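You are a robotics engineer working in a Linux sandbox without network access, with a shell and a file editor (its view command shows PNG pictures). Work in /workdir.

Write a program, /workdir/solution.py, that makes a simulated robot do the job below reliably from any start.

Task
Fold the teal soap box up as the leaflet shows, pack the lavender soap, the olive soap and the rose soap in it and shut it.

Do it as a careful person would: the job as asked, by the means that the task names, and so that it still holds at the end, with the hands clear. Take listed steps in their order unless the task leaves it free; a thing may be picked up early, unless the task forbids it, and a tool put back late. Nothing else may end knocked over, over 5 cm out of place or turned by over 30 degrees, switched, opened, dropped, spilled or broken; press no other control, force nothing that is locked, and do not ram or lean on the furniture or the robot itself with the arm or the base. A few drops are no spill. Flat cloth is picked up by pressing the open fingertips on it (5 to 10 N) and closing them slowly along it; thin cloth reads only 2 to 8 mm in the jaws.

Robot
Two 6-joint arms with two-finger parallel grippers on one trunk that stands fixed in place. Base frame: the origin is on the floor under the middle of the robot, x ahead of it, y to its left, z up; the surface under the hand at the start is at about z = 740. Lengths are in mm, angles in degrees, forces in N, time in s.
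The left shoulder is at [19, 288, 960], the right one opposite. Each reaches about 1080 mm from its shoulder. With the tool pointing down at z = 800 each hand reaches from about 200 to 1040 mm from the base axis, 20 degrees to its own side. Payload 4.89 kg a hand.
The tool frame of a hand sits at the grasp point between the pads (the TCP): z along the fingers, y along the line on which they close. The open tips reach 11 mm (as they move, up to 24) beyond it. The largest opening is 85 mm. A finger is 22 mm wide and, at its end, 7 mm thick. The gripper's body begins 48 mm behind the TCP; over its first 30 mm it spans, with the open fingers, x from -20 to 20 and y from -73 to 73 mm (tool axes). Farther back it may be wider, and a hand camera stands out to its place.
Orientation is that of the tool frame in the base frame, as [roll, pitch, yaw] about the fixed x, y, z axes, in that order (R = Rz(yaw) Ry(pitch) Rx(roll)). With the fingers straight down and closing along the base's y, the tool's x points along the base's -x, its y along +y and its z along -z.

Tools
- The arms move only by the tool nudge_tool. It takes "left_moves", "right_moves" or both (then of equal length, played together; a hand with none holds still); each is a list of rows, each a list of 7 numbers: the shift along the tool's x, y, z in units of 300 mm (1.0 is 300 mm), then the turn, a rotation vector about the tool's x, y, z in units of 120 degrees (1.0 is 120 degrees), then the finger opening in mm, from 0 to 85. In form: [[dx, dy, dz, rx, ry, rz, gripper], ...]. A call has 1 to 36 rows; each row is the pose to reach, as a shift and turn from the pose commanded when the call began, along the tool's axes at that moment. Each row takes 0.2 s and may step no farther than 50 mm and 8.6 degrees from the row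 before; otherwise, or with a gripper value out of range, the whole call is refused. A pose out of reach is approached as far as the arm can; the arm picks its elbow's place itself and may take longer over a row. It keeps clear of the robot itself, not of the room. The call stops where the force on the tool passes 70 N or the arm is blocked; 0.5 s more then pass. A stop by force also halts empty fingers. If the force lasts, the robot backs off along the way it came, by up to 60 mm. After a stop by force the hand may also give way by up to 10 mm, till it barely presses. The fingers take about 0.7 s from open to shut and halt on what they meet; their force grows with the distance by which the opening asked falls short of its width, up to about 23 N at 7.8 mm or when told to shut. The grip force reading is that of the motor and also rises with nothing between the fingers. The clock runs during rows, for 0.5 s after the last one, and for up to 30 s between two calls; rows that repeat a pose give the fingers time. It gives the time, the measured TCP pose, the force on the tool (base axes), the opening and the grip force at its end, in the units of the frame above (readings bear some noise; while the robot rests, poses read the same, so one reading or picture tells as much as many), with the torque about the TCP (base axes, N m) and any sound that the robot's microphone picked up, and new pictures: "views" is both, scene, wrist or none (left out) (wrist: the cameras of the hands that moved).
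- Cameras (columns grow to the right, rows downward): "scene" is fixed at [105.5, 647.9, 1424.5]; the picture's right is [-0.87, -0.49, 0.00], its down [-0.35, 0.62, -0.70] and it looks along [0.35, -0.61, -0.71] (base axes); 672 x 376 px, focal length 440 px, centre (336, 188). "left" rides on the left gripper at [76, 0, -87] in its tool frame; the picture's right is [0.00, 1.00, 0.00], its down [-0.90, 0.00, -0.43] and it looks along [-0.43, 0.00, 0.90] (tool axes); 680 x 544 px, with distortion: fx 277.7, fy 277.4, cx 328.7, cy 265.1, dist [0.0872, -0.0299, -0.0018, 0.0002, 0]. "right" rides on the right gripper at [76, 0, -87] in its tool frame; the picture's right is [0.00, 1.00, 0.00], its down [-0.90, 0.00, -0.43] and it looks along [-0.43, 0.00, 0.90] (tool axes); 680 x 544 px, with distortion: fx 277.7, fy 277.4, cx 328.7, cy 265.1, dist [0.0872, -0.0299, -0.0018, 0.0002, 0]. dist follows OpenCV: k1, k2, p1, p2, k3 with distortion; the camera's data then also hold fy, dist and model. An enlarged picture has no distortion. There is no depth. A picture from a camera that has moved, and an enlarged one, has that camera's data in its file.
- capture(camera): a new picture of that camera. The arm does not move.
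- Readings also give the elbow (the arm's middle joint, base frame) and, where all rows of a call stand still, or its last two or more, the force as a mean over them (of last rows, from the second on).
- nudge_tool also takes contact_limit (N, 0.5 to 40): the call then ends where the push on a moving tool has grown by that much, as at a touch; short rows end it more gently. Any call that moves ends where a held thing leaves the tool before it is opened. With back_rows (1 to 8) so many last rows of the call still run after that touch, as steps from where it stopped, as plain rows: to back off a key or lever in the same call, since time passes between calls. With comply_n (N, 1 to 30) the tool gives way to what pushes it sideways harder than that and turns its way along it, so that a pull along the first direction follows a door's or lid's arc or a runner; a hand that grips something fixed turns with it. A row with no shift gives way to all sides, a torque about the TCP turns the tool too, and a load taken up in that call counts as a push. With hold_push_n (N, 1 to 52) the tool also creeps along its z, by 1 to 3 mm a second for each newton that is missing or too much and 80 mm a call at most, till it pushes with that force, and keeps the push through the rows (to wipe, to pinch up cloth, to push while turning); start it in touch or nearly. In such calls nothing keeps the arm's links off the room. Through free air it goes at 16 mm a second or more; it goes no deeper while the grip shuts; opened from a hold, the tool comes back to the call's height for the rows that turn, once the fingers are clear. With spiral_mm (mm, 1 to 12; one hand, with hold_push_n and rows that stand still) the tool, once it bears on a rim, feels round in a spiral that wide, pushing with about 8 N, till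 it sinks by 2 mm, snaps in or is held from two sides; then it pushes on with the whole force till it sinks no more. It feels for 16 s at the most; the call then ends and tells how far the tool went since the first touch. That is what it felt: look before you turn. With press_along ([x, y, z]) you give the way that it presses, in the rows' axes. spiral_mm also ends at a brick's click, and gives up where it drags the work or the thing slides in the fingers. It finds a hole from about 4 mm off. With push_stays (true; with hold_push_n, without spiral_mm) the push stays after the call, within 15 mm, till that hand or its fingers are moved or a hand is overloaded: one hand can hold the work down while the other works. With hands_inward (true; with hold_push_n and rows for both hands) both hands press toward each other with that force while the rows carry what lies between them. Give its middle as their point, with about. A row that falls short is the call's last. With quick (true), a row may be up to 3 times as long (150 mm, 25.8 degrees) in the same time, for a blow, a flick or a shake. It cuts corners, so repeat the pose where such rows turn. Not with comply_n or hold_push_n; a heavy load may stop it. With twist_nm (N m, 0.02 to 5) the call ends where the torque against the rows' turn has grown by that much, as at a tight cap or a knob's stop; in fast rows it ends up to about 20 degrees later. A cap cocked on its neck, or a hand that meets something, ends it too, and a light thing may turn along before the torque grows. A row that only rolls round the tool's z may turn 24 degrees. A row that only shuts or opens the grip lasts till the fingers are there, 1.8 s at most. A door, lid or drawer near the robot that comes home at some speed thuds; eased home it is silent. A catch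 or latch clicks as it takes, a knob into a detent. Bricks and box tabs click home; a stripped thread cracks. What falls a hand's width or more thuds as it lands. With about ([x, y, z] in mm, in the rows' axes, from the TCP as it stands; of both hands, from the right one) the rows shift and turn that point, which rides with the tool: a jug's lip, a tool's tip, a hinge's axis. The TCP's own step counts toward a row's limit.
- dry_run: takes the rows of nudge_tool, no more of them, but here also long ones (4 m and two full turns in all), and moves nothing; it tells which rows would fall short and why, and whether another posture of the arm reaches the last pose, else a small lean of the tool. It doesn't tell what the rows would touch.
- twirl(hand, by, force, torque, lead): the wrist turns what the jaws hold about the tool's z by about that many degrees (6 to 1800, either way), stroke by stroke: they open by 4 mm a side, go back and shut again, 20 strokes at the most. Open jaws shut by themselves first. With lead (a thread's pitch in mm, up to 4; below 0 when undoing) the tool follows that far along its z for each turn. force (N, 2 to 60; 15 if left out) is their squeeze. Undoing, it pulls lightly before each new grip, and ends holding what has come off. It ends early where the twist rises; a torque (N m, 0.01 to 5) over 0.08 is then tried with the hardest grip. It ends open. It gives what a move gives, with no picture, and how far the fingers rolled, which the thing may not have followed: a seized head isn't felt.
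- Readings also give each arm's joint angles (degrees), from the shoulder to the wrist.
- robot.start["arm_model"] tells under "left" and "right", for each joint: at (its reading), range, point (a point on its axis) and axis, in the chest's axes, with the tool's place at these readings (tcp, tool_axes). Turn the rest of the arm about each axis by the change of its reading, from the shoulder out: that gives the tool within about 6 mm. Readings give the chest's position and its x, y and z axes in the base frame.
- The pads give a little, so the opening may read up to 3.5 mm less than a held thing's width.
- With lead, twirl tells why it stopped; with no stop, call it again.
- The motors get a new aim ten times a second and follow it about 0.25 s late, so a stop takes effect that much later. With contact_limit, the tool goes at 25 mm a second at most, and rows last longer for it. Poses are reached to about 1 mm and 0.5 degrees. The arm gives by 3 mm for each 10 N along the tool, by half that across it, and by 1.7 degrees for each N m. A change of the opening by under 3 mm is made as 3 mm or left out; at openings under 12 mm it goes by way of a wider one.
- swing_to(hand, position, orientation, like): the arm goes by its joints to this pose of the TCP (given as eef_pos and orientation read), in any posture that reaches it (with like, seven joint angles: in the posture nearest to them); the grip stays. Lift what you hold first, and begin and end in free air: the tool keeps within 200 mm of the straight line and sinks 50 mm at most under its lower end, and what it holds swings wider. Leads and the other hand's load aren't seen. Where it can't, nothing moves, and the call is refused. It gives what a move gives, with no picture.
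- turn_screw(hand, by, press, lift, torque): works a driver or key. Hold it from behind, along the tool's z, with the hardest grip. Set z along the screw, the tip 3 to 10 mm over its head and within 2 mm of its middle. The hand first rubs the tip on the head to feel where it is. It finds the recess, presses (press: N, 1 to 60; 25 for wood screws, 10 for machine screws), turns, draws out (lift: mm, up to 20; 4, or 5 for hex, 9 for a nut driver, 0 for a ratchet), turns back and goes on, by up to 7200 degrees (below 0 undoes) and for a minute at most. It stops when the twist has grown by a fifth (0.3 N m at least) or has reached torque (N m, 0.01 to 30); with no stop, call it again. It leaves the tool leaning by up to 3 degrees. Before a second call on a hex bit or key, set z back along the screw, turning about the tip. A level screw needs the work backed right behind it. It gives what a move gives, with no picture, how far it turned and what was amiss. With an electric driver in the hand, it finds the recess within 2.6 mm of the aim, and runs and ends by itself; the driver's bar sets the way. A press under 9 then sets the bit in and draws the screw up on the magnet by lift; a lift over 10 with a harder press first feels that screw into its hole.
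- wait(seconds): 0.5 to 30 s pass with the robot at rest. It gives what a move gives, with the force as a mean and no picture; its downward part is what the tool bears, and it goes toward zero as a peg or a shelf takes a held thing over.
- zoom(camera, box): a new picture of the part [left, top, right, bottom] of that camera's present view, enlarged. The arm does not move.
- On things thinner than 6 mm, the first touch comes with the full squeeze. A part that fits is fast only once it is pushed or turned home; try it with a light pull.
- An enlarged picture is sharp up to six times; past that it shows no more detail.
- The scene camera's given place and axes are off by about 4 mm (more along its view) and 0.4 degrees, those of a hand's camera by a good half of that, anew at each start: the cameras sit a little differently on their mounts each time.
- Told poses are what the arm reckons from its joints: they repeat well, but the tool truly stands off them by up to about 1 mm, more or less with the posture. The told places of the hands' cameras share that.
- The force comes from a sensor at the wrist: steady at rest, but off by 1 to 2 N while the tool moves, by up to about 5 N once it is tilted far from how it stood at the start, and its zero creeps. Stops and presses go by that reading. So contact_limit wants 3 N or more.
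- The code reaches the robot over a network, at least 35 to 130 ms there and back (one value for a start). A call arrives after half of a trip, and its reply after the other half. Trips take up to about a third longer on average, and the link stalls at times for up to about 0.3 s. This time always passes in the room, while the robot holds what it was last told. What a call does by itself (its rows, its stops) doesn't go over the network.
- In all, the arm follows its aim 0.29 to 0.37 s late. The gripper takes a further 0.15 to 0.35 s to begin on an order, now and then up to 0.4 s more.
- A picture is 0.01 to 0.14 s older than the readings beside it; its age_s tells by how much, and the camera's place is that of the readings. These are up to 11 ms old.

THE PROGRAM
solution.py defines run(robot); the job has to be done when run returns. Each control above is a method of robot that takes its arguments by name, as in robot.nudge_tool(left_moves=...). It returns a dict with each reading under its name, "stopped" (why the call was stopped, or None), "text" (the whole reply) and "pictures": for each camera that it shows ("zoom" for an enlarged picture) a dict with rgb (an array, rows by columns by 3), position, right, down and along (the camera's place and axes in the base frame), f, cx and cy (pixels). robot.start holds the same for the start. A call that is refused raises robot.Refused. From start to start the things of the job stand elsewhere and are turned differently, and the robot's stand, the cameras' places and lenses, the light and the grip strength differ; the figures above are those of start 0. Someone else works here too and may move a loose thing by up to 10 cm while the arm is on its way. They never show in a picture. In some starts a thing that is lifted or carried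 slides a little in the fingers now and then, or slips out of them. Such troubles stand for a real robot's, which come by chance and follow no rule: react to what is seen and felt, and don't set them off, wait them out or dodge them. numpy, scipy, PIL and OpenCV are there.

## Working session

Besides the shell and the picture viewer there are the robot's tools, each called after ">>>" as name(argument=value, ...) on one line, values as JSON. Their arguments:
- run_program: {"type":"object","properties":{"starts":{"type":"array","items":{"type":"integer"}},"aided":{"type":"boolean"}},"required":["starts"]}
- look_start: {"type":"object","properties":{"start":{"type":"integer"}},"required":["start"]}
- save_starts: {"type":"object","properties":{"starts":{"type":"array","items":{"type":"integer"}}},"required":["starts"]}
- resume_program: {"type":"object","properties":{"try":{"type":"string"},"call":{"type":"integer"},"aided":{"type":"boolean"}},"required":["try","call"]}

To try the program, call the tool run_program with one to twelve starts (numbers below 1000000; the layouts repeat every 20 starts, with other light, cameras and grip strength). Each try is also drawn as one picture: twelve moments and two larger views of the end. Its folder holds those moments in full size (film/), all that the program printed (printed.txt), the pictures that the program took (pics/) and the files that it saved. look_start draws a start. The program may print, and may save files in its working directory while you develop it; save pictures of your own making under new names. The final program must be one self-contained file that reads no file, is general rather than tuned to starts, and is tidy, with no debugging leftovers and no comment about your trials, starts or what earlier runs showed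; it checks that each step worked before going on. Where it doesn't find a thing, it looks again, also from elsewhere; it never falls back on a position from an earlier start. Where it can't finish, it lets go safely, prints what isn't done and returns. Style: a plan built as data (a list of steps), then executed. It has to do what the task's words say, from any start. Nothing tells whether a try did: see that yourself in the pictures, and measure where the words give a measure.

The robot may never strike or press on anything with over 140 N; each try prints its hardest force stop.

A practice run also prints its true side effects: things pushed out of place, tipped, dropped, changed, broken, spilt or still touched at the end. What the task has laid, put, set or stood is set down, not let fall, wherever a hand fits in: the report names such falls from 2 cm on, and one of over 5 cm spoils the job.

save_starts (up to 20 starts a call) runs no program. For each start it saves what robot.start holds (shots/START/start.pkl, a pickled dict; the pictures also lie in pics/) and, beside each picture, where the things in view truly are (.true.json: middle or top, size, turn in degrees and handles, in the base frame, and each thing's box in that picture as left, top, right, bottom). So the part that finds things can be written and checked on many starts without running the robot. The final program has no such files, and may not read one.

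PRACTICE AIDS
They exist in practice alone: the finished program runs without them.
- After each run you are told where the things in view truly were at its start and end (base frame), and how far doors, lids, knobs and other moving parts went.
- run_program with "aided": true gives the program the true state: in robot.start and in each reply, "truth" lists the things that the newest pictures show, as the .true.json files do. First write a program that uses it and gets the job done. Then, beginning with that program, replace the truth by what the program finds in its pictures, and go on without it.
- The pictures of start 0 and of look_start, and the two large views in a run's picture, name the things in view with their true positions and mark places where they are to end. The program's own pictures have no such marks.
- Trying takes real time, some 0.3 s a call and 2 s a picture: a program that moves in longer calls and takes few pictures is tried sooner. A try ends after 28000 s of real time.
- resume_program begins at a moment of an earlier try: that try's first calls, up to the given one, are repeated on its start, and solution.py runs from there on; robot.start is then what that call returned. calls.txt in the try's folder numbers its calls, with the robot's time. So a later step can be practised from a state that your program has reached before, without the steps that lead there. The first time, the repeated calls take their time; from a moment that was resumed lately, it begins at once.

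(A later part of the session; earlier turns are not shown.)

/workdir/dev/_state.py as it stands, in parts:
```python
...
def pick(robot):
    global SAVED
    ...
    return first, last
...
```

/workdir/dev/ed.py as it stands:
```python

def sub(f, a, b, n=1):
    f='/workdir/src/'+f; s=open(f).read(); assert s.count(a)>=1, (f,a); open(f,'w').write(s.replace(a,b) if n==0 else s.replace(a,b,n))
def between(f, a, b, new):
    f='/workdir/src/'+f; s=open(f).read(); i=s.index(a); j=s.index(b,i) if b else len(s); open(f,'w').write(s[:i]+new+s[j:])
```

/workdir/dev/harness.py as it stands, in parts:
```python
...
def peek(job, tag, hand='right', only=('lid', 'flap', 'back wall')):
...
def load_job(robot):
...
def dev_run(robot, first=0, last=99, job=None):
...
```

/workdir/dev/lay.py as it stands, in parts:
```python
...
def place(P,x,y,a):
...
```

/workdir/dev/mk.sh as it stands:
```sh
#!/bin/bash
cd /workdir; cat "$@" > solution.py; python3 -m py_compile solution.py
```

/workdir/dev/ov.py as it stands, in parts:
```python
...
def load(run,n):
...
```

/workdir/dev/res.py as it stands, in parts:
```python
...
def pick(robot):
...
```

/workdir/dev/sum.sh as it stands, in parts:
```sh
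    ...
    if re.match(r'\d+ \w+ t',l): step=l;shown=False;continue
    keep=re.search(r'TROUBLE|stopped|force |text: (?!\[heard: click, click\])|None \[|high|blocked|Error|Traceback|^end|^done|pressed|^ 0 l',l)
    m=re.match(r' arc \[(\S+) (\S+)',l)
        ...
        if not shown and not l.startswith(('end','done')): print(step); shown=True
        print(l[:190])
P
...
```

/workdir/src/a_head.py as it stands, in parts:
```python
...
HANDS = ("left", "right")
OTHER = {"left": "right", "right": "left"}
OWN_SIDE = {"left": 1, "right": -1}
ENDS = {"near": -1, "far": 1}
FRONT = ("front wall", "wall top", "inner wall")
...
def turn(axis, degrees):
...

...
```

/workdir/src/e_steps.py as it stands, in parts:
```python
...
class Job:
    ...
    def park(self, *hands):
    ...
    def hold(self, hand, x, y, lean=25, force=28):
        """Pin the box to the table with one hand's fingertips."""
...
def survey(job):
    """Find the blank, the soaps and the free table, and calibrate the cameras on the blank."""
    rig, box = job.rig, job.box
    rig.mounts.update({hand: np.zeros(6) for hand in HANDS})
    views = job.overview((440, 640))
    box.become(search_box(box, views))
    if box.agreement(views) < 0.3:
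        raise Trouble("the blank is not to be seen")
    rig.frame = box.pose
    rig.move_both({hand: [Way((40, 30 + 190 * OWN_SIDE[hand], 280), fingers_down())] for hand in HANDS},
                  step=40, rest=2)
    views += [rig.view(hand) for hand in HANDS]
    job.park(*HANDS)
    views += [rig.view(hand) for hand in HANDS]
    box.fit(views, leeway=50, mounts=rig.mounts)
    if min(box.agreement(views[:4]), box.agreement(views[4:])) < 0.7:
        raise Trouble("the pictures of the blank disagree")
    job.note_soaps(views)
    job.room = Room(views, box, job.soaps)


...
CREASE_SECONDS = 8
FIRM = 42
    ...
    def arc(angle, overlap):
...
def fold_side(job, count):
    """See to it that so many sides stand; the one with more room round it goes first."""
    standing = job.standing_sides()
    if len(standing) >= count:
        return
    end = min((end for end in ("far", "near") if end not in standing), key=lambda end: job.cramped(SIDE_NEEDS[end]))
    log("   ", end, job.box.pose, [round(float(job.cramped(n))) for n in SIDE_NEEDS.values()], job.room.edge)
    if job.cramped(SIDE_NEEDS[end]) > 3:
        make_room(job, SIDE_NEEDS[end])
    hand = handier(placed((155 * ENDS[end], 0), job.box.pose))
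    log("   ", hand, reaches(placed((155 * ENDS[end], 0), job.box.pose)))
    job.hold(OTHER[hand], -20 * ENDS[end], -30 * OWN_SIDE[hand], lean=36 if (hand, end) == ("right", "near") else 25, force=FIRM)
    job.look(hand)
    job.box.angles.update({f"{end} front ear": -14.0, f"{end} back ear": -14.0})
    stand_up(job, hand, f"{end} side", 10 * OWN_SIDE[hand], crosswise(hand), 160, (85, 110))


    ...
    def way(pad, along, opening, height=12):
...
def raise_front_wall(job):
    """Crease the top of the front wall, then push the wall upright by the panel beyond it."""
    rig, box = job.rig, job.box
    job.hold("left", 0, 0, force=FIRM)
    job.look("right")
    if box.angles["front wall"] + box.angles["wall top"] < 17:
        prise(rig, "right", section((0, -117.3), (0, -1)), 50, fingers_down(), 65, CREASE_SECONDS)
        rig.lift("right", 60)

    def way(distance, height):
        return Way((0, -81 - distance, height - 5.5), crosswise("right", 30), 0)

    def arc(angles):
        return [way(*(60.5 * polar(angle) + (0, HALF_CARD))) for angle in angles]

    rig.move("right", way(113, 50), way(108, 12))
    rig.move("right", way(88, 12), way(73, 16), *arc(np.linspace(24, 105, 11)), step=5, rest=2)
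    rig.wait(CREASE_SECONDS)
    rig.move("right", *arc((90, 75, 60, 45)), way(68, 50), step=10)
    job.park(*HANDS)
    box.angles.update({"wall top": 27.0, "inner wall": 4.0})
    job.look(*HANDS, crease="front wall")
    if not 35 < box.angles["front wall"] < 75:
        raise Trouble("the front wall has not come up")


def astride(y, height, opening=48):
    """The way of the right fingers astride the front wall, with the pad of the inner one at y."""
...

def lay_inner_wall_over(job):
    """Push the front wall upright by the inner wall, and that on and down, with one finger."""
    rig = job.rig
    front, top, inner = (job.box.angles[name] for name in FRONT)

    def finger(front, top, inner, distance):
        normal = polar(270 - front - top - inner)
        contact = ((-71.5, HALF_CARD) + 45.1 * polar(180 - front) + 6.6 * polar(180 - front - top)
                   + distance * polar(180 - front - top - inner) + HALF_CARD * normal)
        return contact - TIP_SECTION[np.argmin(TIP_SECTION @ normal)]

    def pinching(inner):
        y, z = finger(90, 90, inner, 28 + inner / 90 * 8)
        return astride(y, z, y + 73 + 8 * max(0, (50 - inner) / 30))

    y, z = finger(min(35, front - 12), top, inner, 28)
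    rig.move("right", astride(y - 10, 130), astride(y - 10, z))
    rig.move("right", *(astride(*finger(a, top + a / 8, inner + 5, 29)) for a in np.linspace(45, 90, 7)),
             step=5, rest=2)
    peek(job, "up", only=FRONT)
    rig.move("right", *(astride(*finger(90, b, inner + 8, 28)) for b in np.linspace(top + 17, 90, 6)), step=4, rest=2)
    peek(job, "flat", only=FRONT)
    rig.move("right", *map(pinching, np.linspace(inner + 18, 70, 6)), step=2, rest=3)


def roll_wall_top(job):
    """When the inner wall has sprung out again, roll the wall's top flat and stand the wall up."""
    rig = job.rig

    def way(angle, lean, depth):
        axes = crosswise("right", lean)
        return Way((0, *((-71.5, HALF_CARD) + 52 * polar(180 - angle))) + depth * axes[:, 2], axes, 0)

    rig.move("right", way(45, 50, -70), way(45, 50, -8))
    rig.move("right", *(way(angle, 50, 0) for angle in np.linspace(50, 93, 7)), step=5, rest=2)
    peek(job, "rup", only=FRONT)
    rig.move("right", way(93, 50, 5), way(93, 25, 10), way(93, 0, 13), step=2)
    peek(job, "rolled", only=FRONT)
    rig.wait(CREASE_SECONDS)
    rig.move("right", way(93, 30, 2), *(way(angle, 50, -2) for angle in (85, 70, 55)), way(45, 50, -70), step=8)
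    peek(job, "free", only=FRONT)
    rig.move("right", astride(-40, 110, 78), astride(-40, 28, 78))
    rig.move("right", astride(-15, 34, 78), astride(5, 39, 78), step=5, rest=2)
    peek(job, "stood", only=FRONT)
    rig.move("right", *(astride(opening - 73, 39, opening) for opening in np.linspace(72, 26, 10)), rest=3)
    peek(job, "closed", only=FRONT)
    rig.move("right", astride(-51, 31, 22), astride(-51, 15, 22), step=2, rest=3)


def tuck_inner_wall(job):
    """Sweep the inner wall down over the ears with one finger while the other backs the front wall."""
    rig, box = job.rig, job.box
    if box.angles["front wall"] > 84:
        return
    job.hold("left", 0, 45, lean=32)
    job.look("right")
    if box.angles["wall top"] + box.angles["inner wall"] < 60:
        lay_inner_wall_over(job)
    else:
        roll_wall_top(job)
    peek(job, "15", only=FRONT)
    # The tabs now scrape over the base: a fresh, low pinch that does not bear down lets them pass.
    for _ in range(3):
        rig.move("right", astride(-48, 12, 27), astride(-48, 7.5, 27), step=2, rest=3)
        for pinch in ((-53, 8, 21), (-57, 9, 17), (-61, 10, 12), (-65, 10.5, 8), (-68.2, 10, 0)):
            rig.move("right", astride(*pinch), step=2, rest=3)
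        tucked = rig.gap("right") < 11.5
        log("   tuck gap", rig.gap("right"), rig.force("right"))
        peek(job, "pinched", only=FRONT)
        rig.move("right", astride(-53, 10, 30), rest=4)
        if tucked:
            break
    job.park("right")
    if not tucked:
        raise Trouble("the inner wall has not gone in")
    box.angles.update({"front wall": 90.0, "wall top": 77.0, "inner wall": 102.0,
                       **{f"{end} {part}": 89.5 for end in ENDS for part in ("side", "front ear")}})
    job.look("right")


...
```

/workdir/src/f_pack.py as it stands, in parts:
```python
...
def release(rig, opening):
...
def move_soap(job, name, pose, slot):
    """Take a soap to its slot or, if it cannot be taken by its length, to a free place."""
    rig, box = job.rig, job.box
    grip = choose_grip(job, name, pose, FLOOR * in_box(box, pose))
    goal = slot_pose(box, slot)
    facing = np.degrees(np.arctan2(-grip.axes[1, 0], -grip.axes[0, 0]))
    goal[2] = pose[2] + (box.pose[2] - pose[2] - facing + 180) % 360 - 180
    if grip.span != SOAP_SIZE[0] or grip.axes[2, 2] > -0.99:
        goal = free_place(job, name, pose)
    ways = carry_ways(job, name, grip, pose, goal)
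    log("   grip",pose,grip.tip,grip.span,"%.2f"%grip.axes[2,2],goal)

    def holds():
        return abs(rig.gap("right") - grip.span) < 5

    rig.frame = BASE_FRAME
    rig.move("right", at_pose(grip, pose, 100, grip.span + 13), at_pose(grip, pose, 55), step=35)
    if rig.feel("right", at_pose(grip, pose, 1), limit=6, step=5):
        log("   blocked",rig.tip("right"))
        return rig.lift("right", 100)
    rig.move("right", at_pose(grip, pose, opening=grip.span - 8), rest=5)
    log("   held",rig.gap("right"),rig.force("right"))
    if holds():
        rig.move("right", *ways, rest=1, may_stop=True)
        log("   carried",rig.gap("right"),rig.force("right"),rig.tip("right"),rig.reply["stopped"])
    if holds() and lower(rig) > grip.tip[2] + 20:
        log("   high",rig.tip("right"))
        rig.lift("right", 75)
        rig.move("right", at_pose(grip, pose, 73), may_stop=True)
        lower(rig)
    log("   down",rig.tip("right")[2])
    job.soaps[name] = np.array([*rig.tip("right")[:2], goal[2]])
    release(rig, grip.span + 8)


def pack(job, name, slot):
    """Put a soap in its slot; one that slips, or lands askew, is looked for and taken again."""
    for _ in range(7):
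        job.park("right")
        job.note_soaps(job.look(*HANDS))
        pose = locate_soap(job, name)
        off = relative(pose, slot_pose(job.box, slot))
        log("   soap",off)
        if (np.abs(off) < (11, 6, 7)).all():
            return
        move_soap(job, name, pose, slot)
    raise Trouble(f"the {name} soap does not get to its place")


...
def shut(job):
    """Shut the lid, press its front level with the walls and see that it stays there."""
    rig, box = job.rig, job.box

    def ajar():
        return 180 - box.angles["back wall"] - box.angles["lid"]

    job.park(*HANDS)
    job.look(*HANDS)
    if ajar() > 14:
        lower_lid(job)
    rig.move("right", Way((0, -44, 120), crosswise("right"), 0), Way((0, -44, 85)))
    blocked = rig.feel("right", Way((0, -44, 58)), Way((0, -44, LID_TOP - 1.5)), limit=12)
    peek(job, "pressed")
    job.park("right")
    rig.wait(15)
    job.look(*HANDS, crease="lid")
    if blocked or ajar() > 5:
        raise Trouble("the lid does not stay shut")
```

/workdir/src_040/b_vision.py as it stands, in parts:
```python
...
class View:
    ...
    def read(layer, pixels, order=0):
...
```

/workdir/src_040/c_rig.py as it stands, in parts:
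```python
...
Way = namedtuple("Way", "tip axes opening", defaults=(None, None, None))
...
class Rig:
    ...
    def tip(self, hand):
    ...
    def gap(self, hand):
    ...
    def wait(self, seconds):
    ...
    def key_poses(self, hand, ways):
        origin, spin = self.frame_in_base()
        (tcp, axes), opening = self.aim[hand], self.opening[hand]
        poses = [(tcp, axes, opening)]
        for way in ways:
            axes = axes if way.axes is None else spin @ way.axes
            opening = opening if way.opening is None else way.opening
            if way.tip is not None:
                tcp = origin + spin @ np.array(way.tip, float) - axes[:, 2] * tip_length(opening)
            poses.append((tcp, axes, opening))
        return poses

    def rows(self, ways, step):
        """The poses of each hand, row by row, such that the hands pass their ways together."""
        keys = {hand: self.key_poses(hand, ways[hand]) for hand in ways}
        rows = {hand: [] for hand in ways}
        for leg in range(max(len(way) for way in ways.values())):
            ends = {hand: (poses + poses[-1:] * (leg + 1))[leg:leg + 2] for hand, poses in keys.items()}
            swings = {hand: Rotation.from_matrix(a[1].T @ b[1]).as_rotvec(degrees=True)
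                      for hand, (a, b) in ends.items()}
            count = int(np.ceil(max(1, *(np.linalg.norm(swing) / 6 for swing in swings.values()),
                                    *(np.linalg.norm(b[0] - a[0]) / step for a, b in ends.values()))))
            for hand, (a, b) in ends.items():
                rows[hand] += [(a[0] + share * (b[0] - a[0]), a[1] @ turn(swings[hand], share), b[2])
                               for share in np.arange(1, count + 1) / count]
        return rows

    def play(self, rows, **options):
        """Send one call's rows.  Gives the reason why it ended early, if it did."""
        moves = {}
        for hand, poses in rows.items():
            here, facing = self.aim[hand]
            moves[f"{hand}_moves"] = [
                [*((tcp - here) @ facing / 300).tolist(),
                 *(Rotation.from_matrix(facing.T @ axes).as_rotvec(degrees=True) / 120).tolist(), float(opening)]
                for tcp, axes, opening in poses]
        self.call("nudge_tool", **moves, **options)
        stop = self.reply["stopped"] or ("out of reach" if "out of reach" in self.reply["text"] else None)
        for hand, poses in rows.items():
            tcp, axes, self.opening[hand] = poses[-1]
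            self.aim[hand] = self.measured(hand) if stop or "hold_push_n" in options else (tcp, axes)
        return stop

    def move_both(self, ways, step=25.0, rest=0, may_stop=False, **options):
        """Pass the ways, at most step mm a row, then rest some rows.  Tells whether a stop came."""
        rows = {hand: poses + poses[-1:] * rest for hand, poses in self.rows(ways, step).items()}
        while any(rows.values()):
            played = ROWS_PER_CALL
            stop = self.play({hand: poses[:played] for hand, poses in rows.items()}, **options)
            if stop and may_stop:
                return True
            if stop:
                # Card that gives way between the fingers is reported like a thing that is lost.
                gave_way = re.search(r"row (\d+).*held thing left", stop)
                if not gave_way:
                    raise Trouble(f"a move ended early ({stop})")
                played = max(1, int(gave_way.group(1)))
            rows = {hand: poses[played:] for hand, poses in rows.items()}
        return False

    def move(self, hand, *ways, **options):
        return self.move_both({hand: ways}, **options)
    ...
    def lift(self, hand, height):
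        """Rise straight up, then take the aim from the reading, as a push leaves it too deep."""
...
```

View /tmp/o.png

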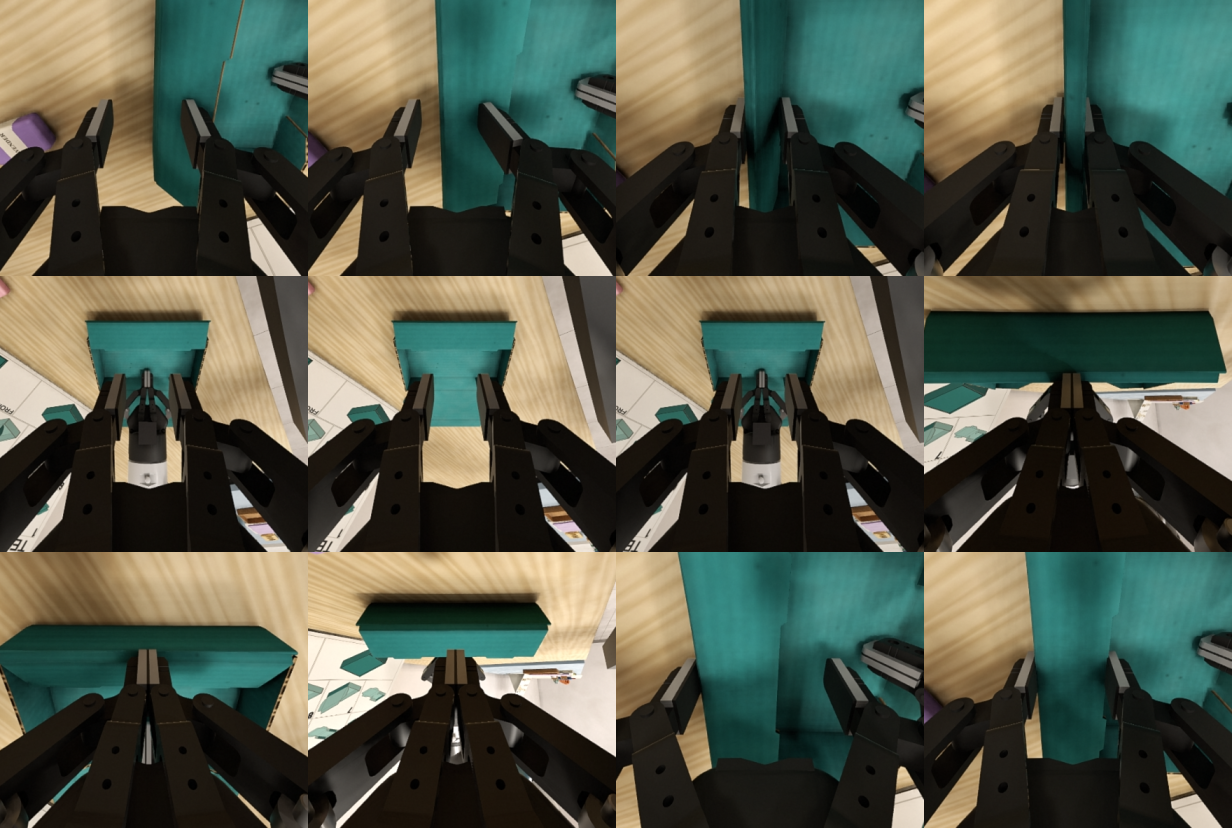

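```bash
cd /workdir
sed -n '136,157p' runs/040_start33/calls.txt | tr '\n' ';'
cat > /tmp/e.py <<'E'
exec(open('/workdir/dev/ed.py').read())
between('e_steps.py','def roll_wall_top','def tuck_inner_wall','')
sub('e_steps.py','''    if box.angles["wall top"] + box.angles["inner wall"] < 60:
        lay_inner_wall_over(job)
    else:
        roll_wall_top(job)
''','''    lay_inner_wall_over(job)
''')
sub('e_steps.py','''        rig.move("right", astride(-53, 10, 30), rest=4)
        if tucked:
            break
''','''        jammed = rig.gap("right") > 20
        rig.move("right", astride(-53, 10, 30) if not jammed else Way(opening=85), rest=4)
        if tucked or jammed:
            break
''')
sub('e_steps.py','''step=5, rest=2)
    rig.wait(CREASE_SECONDS)
    rig.move("right", *arc((90, 75, 60, 45)), way(68, 50), step=10)
''','''step=5, rest=2)
    peek(job, "arc", only=FRONT)
    for d, h in ((-18, 57), (-20, 55), (-22, 53)):
        rig.move("right", way(d, h), step=1.5, rest=2)
        peek(job, "%d"%h, only=FRONT)
    rig.wait(CREASE_SECONDS)
    rig.move("right", *arc((105, 90, 75, 60, 45)), way(68, 50), step=10)
''')
between('c_rig.py','    def rows(self','    def play','''    def rows(self, keys, step):
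        """The poses of each hand, row by row, such that the hands pass their key poses together."""
        keys = {hand: [(*self.aim[hand], None), *poses] for hand, poses in keys.items()}
        rows = {hand: [] for hand in keys}
        for leg in range(max(len(poses) for poses in keys.values()) - 1):
            ends = {hand: (poses + poses[-1:] * (leg + 1))[leg:leg + 2] for hand, poses in keys.items()}
            swings = {hand: Rotation.from_matrix(a[1].T @ b[1]).as_rotvec(degrees=True)
                      for hand, (a, b) in ends.items()}
            count = int(np.ceil(max(1, *(np.linalg.norm(swing) / 6.001 for swing in swings.values()),
                                    *(np.linalg.norm(b[0] - a[0]) / (step + 0.001) for a, b in ends.values()))))
            for hand, (a, b) in ends.items():
                rows[hand] += [(a[0] + share * (b[0] - a[0]), a[1] @ turn(swings[hand], share), b[2])
                               for share in np.arange(1, count + 1) / count]
        return rows

''')
sub('c_rig.py','        poses = [(tcp, axes, opening)]\n','        poses = []\n')
sub('c_rig.py','''        rows = {hand: poses + poses[-1:] * rest for hand, poses in self.rows(ways, step).items()}
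''','''        rows = self.rows({hand: self.key_poses(hand, ways[hand]) for hand in ways}, step)
        rows = {hand: poses + poses[-1:] * rest for hand, poses in rows.items()}
''')
sub('c_rig.py','''            rows = {hand: poses[played:] for hand, poses in rows.items()}
''','''            rows = {hand: poses[played:] for hand, poses in rows.items()}
            if stop:
                rows = self.rows(rows, step)
''')
E
python3 /tmp/e.py; dev/res.py 040_start33 8 10; cat > dev/x.py <<'E'
def run(robot):
    f,l=pick(robot); job=load_job(robot)
    job.box.pose=np.array(pickle.loads(__import__('base64').b64decode(POSE))); job.rig.frame=job.box.pose
    job.box.angles['wall top']=27.; job.rig.opening['right']=0
    dev_run(robot,f,l,job)
E
python3 - <<'E'
import pickle,base64
d=pickle.load(open('/workdir/runs/040_start33/look030.pkl','rb')); print(d['before'][0],[t[0] for h,p,t in d['views']])
open('/workdir/dev/x.py','a').write('POSE=%r\n'%base64.b64encode(pickle.dumps(list(d['before'][0]))).decode())
E
dev/mk.sh src/*.py dev/harness.py dev/_state.py dev/x.py
```

```text
136 344.1 s nudge_tool;137 346.5 s nudge_tool;138 349.2 s nudge_tool;139 351.4 s nudge_tool;140 353.7 s nudge_tool;141 355.7 s nudge_tool;142 361.1 s nudge_tool;143 362.6 s nudge_tool;144 371.1 s wait;145 373.8 s nudge_tool;146 375.8 s nudge_tool;147 380.3 s nudge_tool;148 385.7 s nudge_tool;149 388.6 s nudge_tool;150 397.1 s wait;151 399.9 s nudge_tool;152 402.4 s nudge_tool;153 404.6 s nudge_tool;154 406.9 s nudge_tool;155 406.9 s capture;156 407.0 s capture;157 410.1 s nudge_tool;040_start33 332.1 [('129', '332.1', 'nudge_tool'), ('130', '332.1', 'capture')]
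[386.34872481 110.61591972 -30.53264316] [array([388.        , 112.        , -30.66892665]), array([388.        , 112.        , -30.66892665])]
```

```bash
cd /workdir; sed -i "s/^    dev_run(robot,f,l,job)/    job.park('right'); dev_run(robot,f,l,job)/" dev/x.py; dev/mk.sh src/*.py dev/harness.py dev/_state.py dev/x.py
```

```text
(no output)
```

>>> resume_program(try="040_start33", call=146, aided=true)

```text
start 33: the program ran to its end; ended at 622 s after 102 calls; force stops 0; side effects: wr gift box is still touched; wr gift box inner is still touched; picture: runs/045_start33/film.png
truly, at the start (base frame, mm): teal soap box middle [361.0, 157.0, 741.0], turned -19.0 degrees; lavender soap middle [344.0, -122.0, 749.0], turned 81.0 degrees; teal soap box inside top [361.0, 159.0, 743.0], turned -19.0 degrees; olive soap middle [328.0, -266.0, 749.0], turned -106.0 degrees; rose soap middle [539.0, -142.0, 749.0], turned 172.0 degrees; teal soap box right back ear middle [509.0, 204.0, 741.0], turned to 0.0 degrees (shut 90.0, open 0.0); teal soap box right lid wing middle [530.0, 295.0, 741.0], turned to 0.0 degrees (shut 90.0, open 0.0); teal soap box back wall middle [392.0, 246.0, 741.0], turned to -0.0 degrees (shut 90.0, open 0.0); box leaflet middle [724.0, 51.0, 873.0], turned -88.0 degrees; teal soap box right side middle [478.0, 116.0, 741.0], turned to 0.0 degrees (shut 90.0, open 0.0); teal soap box lid middle [422.0, 330.0, 741.0], turned to 0.0 degrees (shut 90.0, open 0.0); teal soap box lid flap middle [450.0, 410.0, 741.0], turned to 0.0 degrees (shut 90.0, open 0.0); teal soap box right front ear middle [446.0, 25.0, 741.0], turned to -0.0 degrees (shut 90.0, open 0.0); teal soap box left lid wing middle [316.0, 371.0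, 741.0], turned to 0.0 degrees (shut 90.0, open 0.0); teal soap box left back ear middle [275.0, 287.0, 741.0], turned to 0.0 degrees (shut 90.0, open 0.0); teal soap box front wall middle [329.0, 68.0, 741.0], turned to -0.0 degrees (shut 90.0, open 0.0)
truly, at the end (base frame, mm): teal soap box middle [389.0, 110.0, 741.0], turned -31.0 degrees; lavender soap middle [344.0, -122.0, 749.0], turned 81.0 degrees; teal soap box inside top [390.0, 112.0, 743.0], turned -31.0 degrees; olive soap middle [328.0, -266.0, 749.0], turned -106.0 degrees; rose soap middle [539.0, -142.0, 749.0], turned 172.0 degrees; teal soap box wall top middle [348.0, 42.0, 789.0], turned to 19.3 degrees (shut 90.0, open 0.0); teal soap box inner wall middle [358.0, 59.0, 782.0], turned to 109.2 degrees (shut 90.0, open 0.0); teal soap box front wall middle [350.0, 45.0, 764.0], turned to 79.2 degrees (shut 90.0, open 0.0); teal soap box back wall middle [438.0, 191.0, 742.0], turned to 0.3 degrees (shut 90.0, open 0.0); teal soap box right back ear middle [489.0, 128.0, 764.0], turned to 91.9 degrees (shut 90.0, open 0.0); teal soap box left back ear middle [359.0, 207.0, 764.0], turned to 92.1 degrees (shut 90.0, open 0.0); teal soap box right front ear middle [416.0, 13.0, 764.0], turned to 88.9 degrees (shut 90.0, open 0.0); teal soap box left front ear middle [291.0, 89.0, 764.0], turned to 88.9 degrees (shut 90.0, open 0.0); teal soap box right side middle [476.0, 57.0, 764.0], turned to 89.7 degrees (shut 90.0, open 0.0); teal soap box left side middle [302.0, 163.0, 764.0], turned to 89.7 degrees (shut 90.0, open 0.0); teal soap box lid middle [485.0, 267.0, 742.0], turned to -0.3 degrees (shut 90.0, open 0.0)
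truly, parts that move: teal soap box right back ear turns from 90 (shut) to 0 (open) degrees: 0 at the start, -27.9 to 155.5 on the way, 91.9 at the end; teal soap box right lid wing turns from 90 (shut) to 0 (open) degrees: 0 at the start, 0 to 0 on the way, 0 at the end; teal soap box back wall turns from 90 (shut) to 0 (open) degrees: -0 at the start, -0.2 to 2.8 on the way, 0.3 at the end; teal soap box right side turns from 90 (shut) to 0 (open) degrees: 0 at the start, 0 to 146.5 on the way, 89.7 at the end; teal soap box lid turns from 90 (shut) to 0 (open) degrees: 0 at the start, -0.3 to 0.1 on the way, -0.3 at the end; teal soap box lid flap turns from 90 (shut) to 0 (open) degrees: 0 at the start, 0 to 0 on the way, 0 at the end; teal soap box right front ear turns from 90 (shut) to 0 (open) degrees: -0 at the start, -27.9 to 153.5 on the way, 88.9 at the end; teal soap box left lid wing turns from 90 (shut) to 0 (open) degrees: 0 at the start, 0 to 0 on the way, 0 at the end
tuck the inner wall in over the ears: the inner wall has not gone in
tuck the inner wall in over the ears: the box does not look as expected
tuck the inner wall in over the ears: -2.2642628102057927 is not a number from 0 to 85
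tuck the inner wall in over the ears: -2.0164486388548255 is not a number from 0 to 85
```

```bash
cd /workdir; for d in runs/045*; do echo == $d; cut -c1-230 $d/log.txt | sed 's/ l\[[^]]*\] F\[[^]]*\]//' | head -24; done
```

```text
== runs/045_start33
8 raise_front_wall t382.3
  L1 0.99 wt29/8 iw0/25
    arc r[  0.7 -66.3  57.3] F[-0.6 -2.2  2.7] {'FW': 90.6, 'wt': 17.4, 'iw': 36.1} [388. 112.]
    57 r[  0.9 -64.2  55.8] F[ 1.  -4.7  6.7] {'FW': 91.4, 'wt': 19.7, 'iw': 38.7} [388. 112.]
    55 r[  0.8 -61.8  55.5] F[-0.7 -6.6 11.6] {'FW': 93.6, 'wt': 20.6, 'iw': 36.7} [388. 112.]
    53 r[  0.5 -58.3  55.1] F[-0.8 -3.1 12.9] {'FW': 97.9, 'wt': 19.2, 'iw': 33.5} [388. 112.]
  L3 0.72 e[ 0.8 -1.9 -0.2] FW=57/57.0 wt27/9 iw4/26
9 tuck_inner_wall t419.1
  L4 0.78 e[ 1.4 -1.9 -0.5] wt27/9 iw4/26 ns86/70
    up r[ -0.4 -77.4  72.9] F[ 0.2 -1.3 -0.1] {'FW': 93.1, 'wt': 12.4, 'iw': 30.0} [389. 113.]
    flat r[ -0.2 -59.4  45.1] F[-0.4  3.   6.7] {'FW': 81.9, 'wt': 21.2, 'iw': 69.1} [389. 113.]
    15 r[ -0.1 -62.4  15.4] F[-1.2  0.9  4.6] {'FW': 86.0, 'wt': 18.8, 'iw': 68.4} [389. 113.]
   tuck gap 65.6 [-0.3  1.7  4.9]
    pinched r[  0.3 -68.   10.6] F[-0.3  1.7  4.9] {'FW': 85.7, 'wt': 19.0, 'iw': 69.9} [389. 113.]
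TROUBLE the inner wall has not gone in
    up r[ -0.7 -73.4  65.2] F[ 0.2 -0.9  0.9] {'FW': 90.7, 'wt': 12.8, 'iw': 51.8} [389. 114.]
    flat r[ -0.9 -66.   32. ] F[-1.2 13.9 17.9] {'FW': 88.9, 'wt': 22.6, 'iw': 106.6} [389. 113.]
    15 r[ -0.9 -58.9  24.3] F[-1.   5.9 21.9] {'FW': 89.4, 'wt': 41.2, 'iw': 115.1} [389. 113.]
   tuck gap 9.7 [ 0.8 11.7 -9.7]
    pinched r[ -0.1 -67.4   7.9] F[ 0.8 11.7 -9.7] {'FW': 90.6, 'wt': 57.7, 'iw': 121.5} [389. 113.]
  L8 0.53 FW90/58 wt77/31 iw102/73
TROUBLE the box does not look as expected
  L11 0.99 wt6/31 iw90/73
    up r[ -0.5 -67.2  43. ] F[ 0.3 -0.   0.7] {'FW': 74.2, 'wt': 35.2, 'iw': 84.2} [390. 113.]
```

```bash
cd /workdir
cat > /tmp/e.py <<'E'
exec(open('/workdir/dev/ed.py').read())
between('e_steps.py','''    peek(job, "arc", only=FRONT)''','''    job.park(*HANDS)
    box.angles.update({"wall top"''','''    rig.move("right", way(-27, 69), step=2, rest=2)
    peek(job, "over", only=FRONT)
    for h in (63, 59, 56, 53, 50):
        rig.move("right", way(-27, h), step=1.5, rest=2)
        peek(job, "%d"%h, only=FRONT)
    rig.wait(CREASE_SECONDS)
    rig.move("right", way(-24, 69), *arc((90, 75, 60, 45)), way(68, 50), step=8)
''')
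sub('e_steps.py','"wall top": 27.0, "inner wall": 4.0','"wall top": 50.0, "inner wall": 12.0')
sub('e_steps.py','return astride(y, z, y + 73 + 8 * max(0, (50 - inner) / 30))','return astride(y, z, max(y + 73 + 8 * max(0, (50 - inner) / 30), 15))')
E
python3 /tmp/e.py; sed -i 's/dev_run(robot,f,l,job)/globals().update(ATTEMPTS=1); dev_run(robot,f,l,job)/' dev/x.py; dev/mk.sh src/*.py dev/harness.py dev/_state.py dev/x.py
```

```text
(no output)
```

>>> resume_program(try="040_start33", call=146, aided=true)

```text
start 33: the program ran to its end; ended at 491 s after 58 calls; force stops 0; side effects: none; picture: runs/046_start33/film.png
truly, at the start (base frame, mm): teal soap box middle [361.0, 157.0, 741.0], turned -19.0 degrees; lavender soap middle [344.0, -122.0, 749.0], turned 81.0 degrees; teal soap box inside top [361.0, 159.0, 743.0], turned -19.0 degrees; olive soap middle [328.0, -266.0, 749.0], turned -106.0 degrees; rose soap middle [539.0, -142.0, 749.0], turned 172.0 degrees; teal soap box right back ear middle [509.0, 204.0, 741.0], turned to 0.0 degrees (shut 90.0, open 0.0); teal soap box right lid wing middle [530.0, 295.0, 741.0], turned to 0.0 degrees (shut 90.0, open 0.0); teal soap box back wall middle [392.0, 246.0, 741.0], turned to -0.0 degrees (shut 90.0, open 0.0); box leaflet middle [724.0, 51.0, 873.0], turned -88.0 degrees; teal soap box right side middle [478.0, 116.0, 741.0], turned to 0.0 degrees (shut 90.0, open 0.0); teal soap box lid middle [422.0, 330.0, 741.0], turned to 0.0 degrees (shut 90.0, open 0.0); teal soap box lid flap middle [450.0, 410.0, 741.0], turned to 0.0 degrees (shut 90.0, open 0.0); teal soap box right front ear middle [446.0, 25.0, 741.0], turned to -0.0 degrees (shut 90.0, open 0.0); teal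 soap box left lid wing middle [316.0, 371.0, 741.0], turned to 0.0 degrees (shut 90.0, open 0.0); teal soap box left back ear middle [275.0, 287.0, 741.0], turned to 0.0 degrees (shut 90.0, open 0.0); teal soap box front wall middle [329.0, 68.0, 741.0], turned to -0.0 degrees (shut 90.0, open 0.0)
truly, at the end (base frame, mm): teal soap box middle [389.0, 113.0, 742.0], turned -31.0 degrees; lavender soap middle [344.0, -122.0, 749.0], turned 81.0 degrees; teal soap box inside top [390.0, 114.0, 743.0], turned -31.0 degrees; olive soap middle [328.0, -266.0, 749.0], turned -106.0 degrees; rose soap middle [539.0, -142.0, 749.0], turned 172.0 degrees; teal soap box wall top middle [353.0, 54.0, 787.0], turned to 87.8 degrees (shut 90.0, open 0.0); teal soap box front wall middle [352.0, 51.0, 764.0], turned to 89.4 degrees (shut 90.0, open 0.0); teal soap box inner wall middle [355.0, 57.0, 765.0], turned to 91.3 degrees (shut 90.0, open 0.0); teal soap box lid flap middle [527.0, 342.0, 741.0], turned to 0.0 degrees (shut 90.0, open 0.0); teal soap box right front ear middle [416.0, 16.0, 764.0], turned to 89.6 degrees (shut 90.0, open 0.0); teal soap box left front ear middle [291.0, 92.0, 764.0], turned to 89.6 degrees (shut 90.0, open 0.0); teal soap box lid middle [483.0, 270.0, 742.0], turned to -0.0 degrees (shut 90.0, open 0.0); teal soap box right lid wing middle [583.0, 213.0, 742.0], turned to 0.0 degrees (shut 90.0, open 0.0); teal soap box left lid wing middle [387.0, 331.0, 742.0], turned to 0.0 degrees (shut 90.0, open 0.0); teal soap box right side middle [476.0, 60.0, 764.0], turned to 89.7 degrees (shut 90.0, open 0.0); teal soap box left side middle [302.0, 165.0, 764.0], turned to 89.7 degrees (shut 90.0, open 0.0)
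truly, parts that move: teal soap box right back ear turns from 90 (shut) to 0 (open) degrees: 0 at the start, 0 to 92 on the way, 92 at the end; teal soap box right lid wing turns from 90 (shut) to 0 (open) degrees: 0 at the start, 0 to 0 on the way, 0 at the end; teal soap box back wall turns from 90 (shut) to 0 (open) degrees: -0 at the start, -0 to 0.1 on the way, 0 at the end; teal soap box right side turns from 90 (shut) to 0 (open) degrees: 0 at the start, 0 to 90 on the way, 89.7 at the end; teal soap box lid turns from 90 (shut) to 0 (open) degrees: 0 at the start, 0 to 0 on the way, -0 at the end; teal soap box lid flap turns from 90 (shut) to 0 (open) degrees: 0 at the start, 0 to 0 on the way, 0 at the end; teal soap box right front ear turns from 90 (shut) to 0 (open) degrees: -0 at the start, -0 to 96.4 on the way, 89.6 at the end; teal soap box left lid wing turns from 90 (shut) to 0 (open) degrees: 0 at the start, 0 to 0 on the way, 0 at the end
```

```bash
cd /workdir; for d in runs/046*; do echo == $d; cut -c1-230 $d/log.txt | sed 's/ l\[[^]]*\] F\[[^]]*\]//' | head -24; done
```

```text
== runs/046_start33
8 raise_front_wall t382.3
  L1 0.99 wt30/8 iw0/25
    over r[  0.3 -54.4  65. ] F[-0.1 -1.9 -0.2] {'FW': 90.9, 'wt': 17.0, 'iw': 37.1} [388. 112.]
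    63 r[  0.6 -53.3  62.6] F[-1.5  0.9  8.9] {'FW': 90.9, 'wt': 18.3, 'iw': 40.7} [388. 112.]
    59 r[  0.8 -53.   62.2] F[-2.2  1.  16.8] {'FW': 90.9, 'wt': 19.4, 'iw': 40.8} [388. 112.]
    56 r[  0.6 -51.9  61. ] F[-2.   2.6 21.1] {'FW': 90.8, 'wt': 26.0, 'iw': 44.4} [388. 112.]
    53 r[  0.3 -52.3  54.6] F[-0.9  2.4 14.7] {'FW': 85.3, 'wt': 64.0, 'iw': 43.9} [388. 112.]
    50 r[  0.6 -52.4  53.1] F[-1.2  2.9 16.1] {'FW': 84.9, 'wt': 70.9, 'iw': 43.6} [388. 112.]
  L3 0.97 FW=53/51.8 iw13/26
9 tuck_inner_wall t426.4
  L4 1.00 e[-0.3 -2.   0.2] iw13/26
    up r[  0.9 -67.   56.4] F[-0.1 -0.7  1.3] {'FW': 85.5, 'wt': 56.6, 'iw': 29.0} [388. 112.]
    flat r[  0.7 -61.5  39.4] F[0.4 0.1 3.5] {'FW': 90.0, 'wt': 73.7, 'iw': 37.4} [389. 112.]
    15 r[  0.4 -61.   16.8] F[1.5 4.3 5.3] {'FW': 88.6, 'wt': 97.5, 'iw': 60.4} [389. 112.]
   tuck gap 9.2 [ 0.3  3.7 -0.5]
    pinched r[  0.2 -67.1   9.7] F[ 0.3  3.7 -0.5] {'FW': 89.9, 'wt': 71.1, 'iw': 109.1} [388. 111.]
10 click_tabs t476.3
   text: ['heard: click, click']
done t491.0
end {'bw': 0.0, 'fbe': 92.0, 'nbe': 92.2, 'fs': 89.7, 'ns': 89.7, 'FW': 89.4, 'ffe': 89.6, 'nfe': 89.6, 'wt': 87.8, 'iw': 91.3, 'lid': -0.0, 'flap': 0.0, 'fw': 0.0, 'nw': 0.0}
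```

```bash
cd /workdir
cat > /tmp/e.py <<'E'
exec(open('/workdir/dev/ed.py').read())
between('e_steps.py','''    rig.move("right", way(-27, 69), step=2, rest=2)''','''    rig.wait(CREASE_SECONDS)
    rig.move("right", way(-24, 69)''','''    # The heel of the fingertips, just beyond the wall's narrow top, sets the crease before it.
    rig.move("right", way(-28, 69), way(-28, 49), step=1.5, rest=2)
    peek(job, "heel", only=FRONT)
''')
sub('e_steps.py','''    """Crease the top of the front wall, then push the wall upright by the panel beyond it."""''','''    """Lift the inner wall off the table, push the front wall upright by it and crease its top."""''')
sub('e_steps.py','''        jammed = rig.gap("right") > 20
        rig.move("right", astride(-53, 10, 30) if not jammed else Way(opening=85), rest=4)
''','''        jammed = rig.gap("right") > 20
        rig.move("right", Way(opening=85) if jammed else astride(-53, 10, 30), rest=4)
''')
sub('e_steps.py','''    job.hold(OTHER[hand], -20 * ENDS[end], -30 * OWN_SIDE[hand], lean=36 if (hand, end) == ("right", "near") else 25, force=FIRM)
''','''    arms_cross = (hand, end) == ("right", "near")
    job.hold(OTHER[hand], -20 * ENDS[end], -30 * OWN_SIDE[hand], lean=36 if arms_cross else 25, force=FIRM)
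''')
sub('f_pack.py','''        return rig.lift("right", 100)
''','''        rig.lift("right", 100)
        return False
''')
sub('f_pack.py','''    job.soaps[name] = np.array([*rig.tip("right")[:2], goal[2]])
    release(rig, grip.span + 8)
''','''    set_down = holds()
    job.soaps[name] = np.array([*rig.tip("right")[:2], goal[2]])
    release(rig, grip.span + 8)
    return set_down
''')
sub('f_pack.py','''    """Take a soap to its slot or, if it cannot be taken by its length, to a free place."""''','''    """Take a soap to its slot or, if it cannot be taken by its length, to a free place.
    Tells whether it was set down."""''')
sub('f_pack.py','''    for _ in range(7):
        job.park("right")''','''    set_down = True
    for _ in range(8):
        job.park("right")''')
sub('f_pack.py','''        if (np.abs(off) < (11, 6, 7)).all():
            return
        move_soap(job, name, pose, slot)''','''        if set_down and (np.abs(off) < (11, 6, 7)).all():
            return
        set_down = move_soap(job, name, pose, slot)''')
sub('f_pack.py','ajar() > 5:','ajar() > 7:')
E
python3 /tmp/e.py; sed -i "s/|pressed|^ 0 l/|pressed|heel|pinched| lid=/" dev/sum.sh; sed -i "s/print(l\[:190\])/print(re.sub(r' l\\\\[[^]]*\\\\] F\\\\[[^]]*\\\\]| \\\\[[\\\\d. -]*\\\\]\$','',l)[:190])/" dev/sum.sh; tail -5 dev/sum.sh; dev/sum.sh 046; dev/mk.sh src/*.py dev/harness.py dev/all.py
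```

```text
    if keep:
        if not shown and not l.startswith(('end','done')): print(step); shown=True
        print(re.sub(r' l\[[^]]*\] F\[[^]]*\]| \[[\d. -]*\]$','',l)[:190])
P
done
== 046_start33
9 tuck_inner_wall t426.4
 pinched r[0.2 -67.1 9.7] F[0.3 3.7 -0.5] {FW: 89.9, wt: 71.1, iw: 109.1}
done t491.0
end {bw: 0.0, fbe: 92.0, nbe: 92.2, fs: 89.7, ns: 89.7, FW: 89.4, ffe: 89.6, nfe: 89.6, wt: 87.8, iw: 91.3, lid: -0.0, flap: 0.0, fw: 0.0, nw: 0.0}
```

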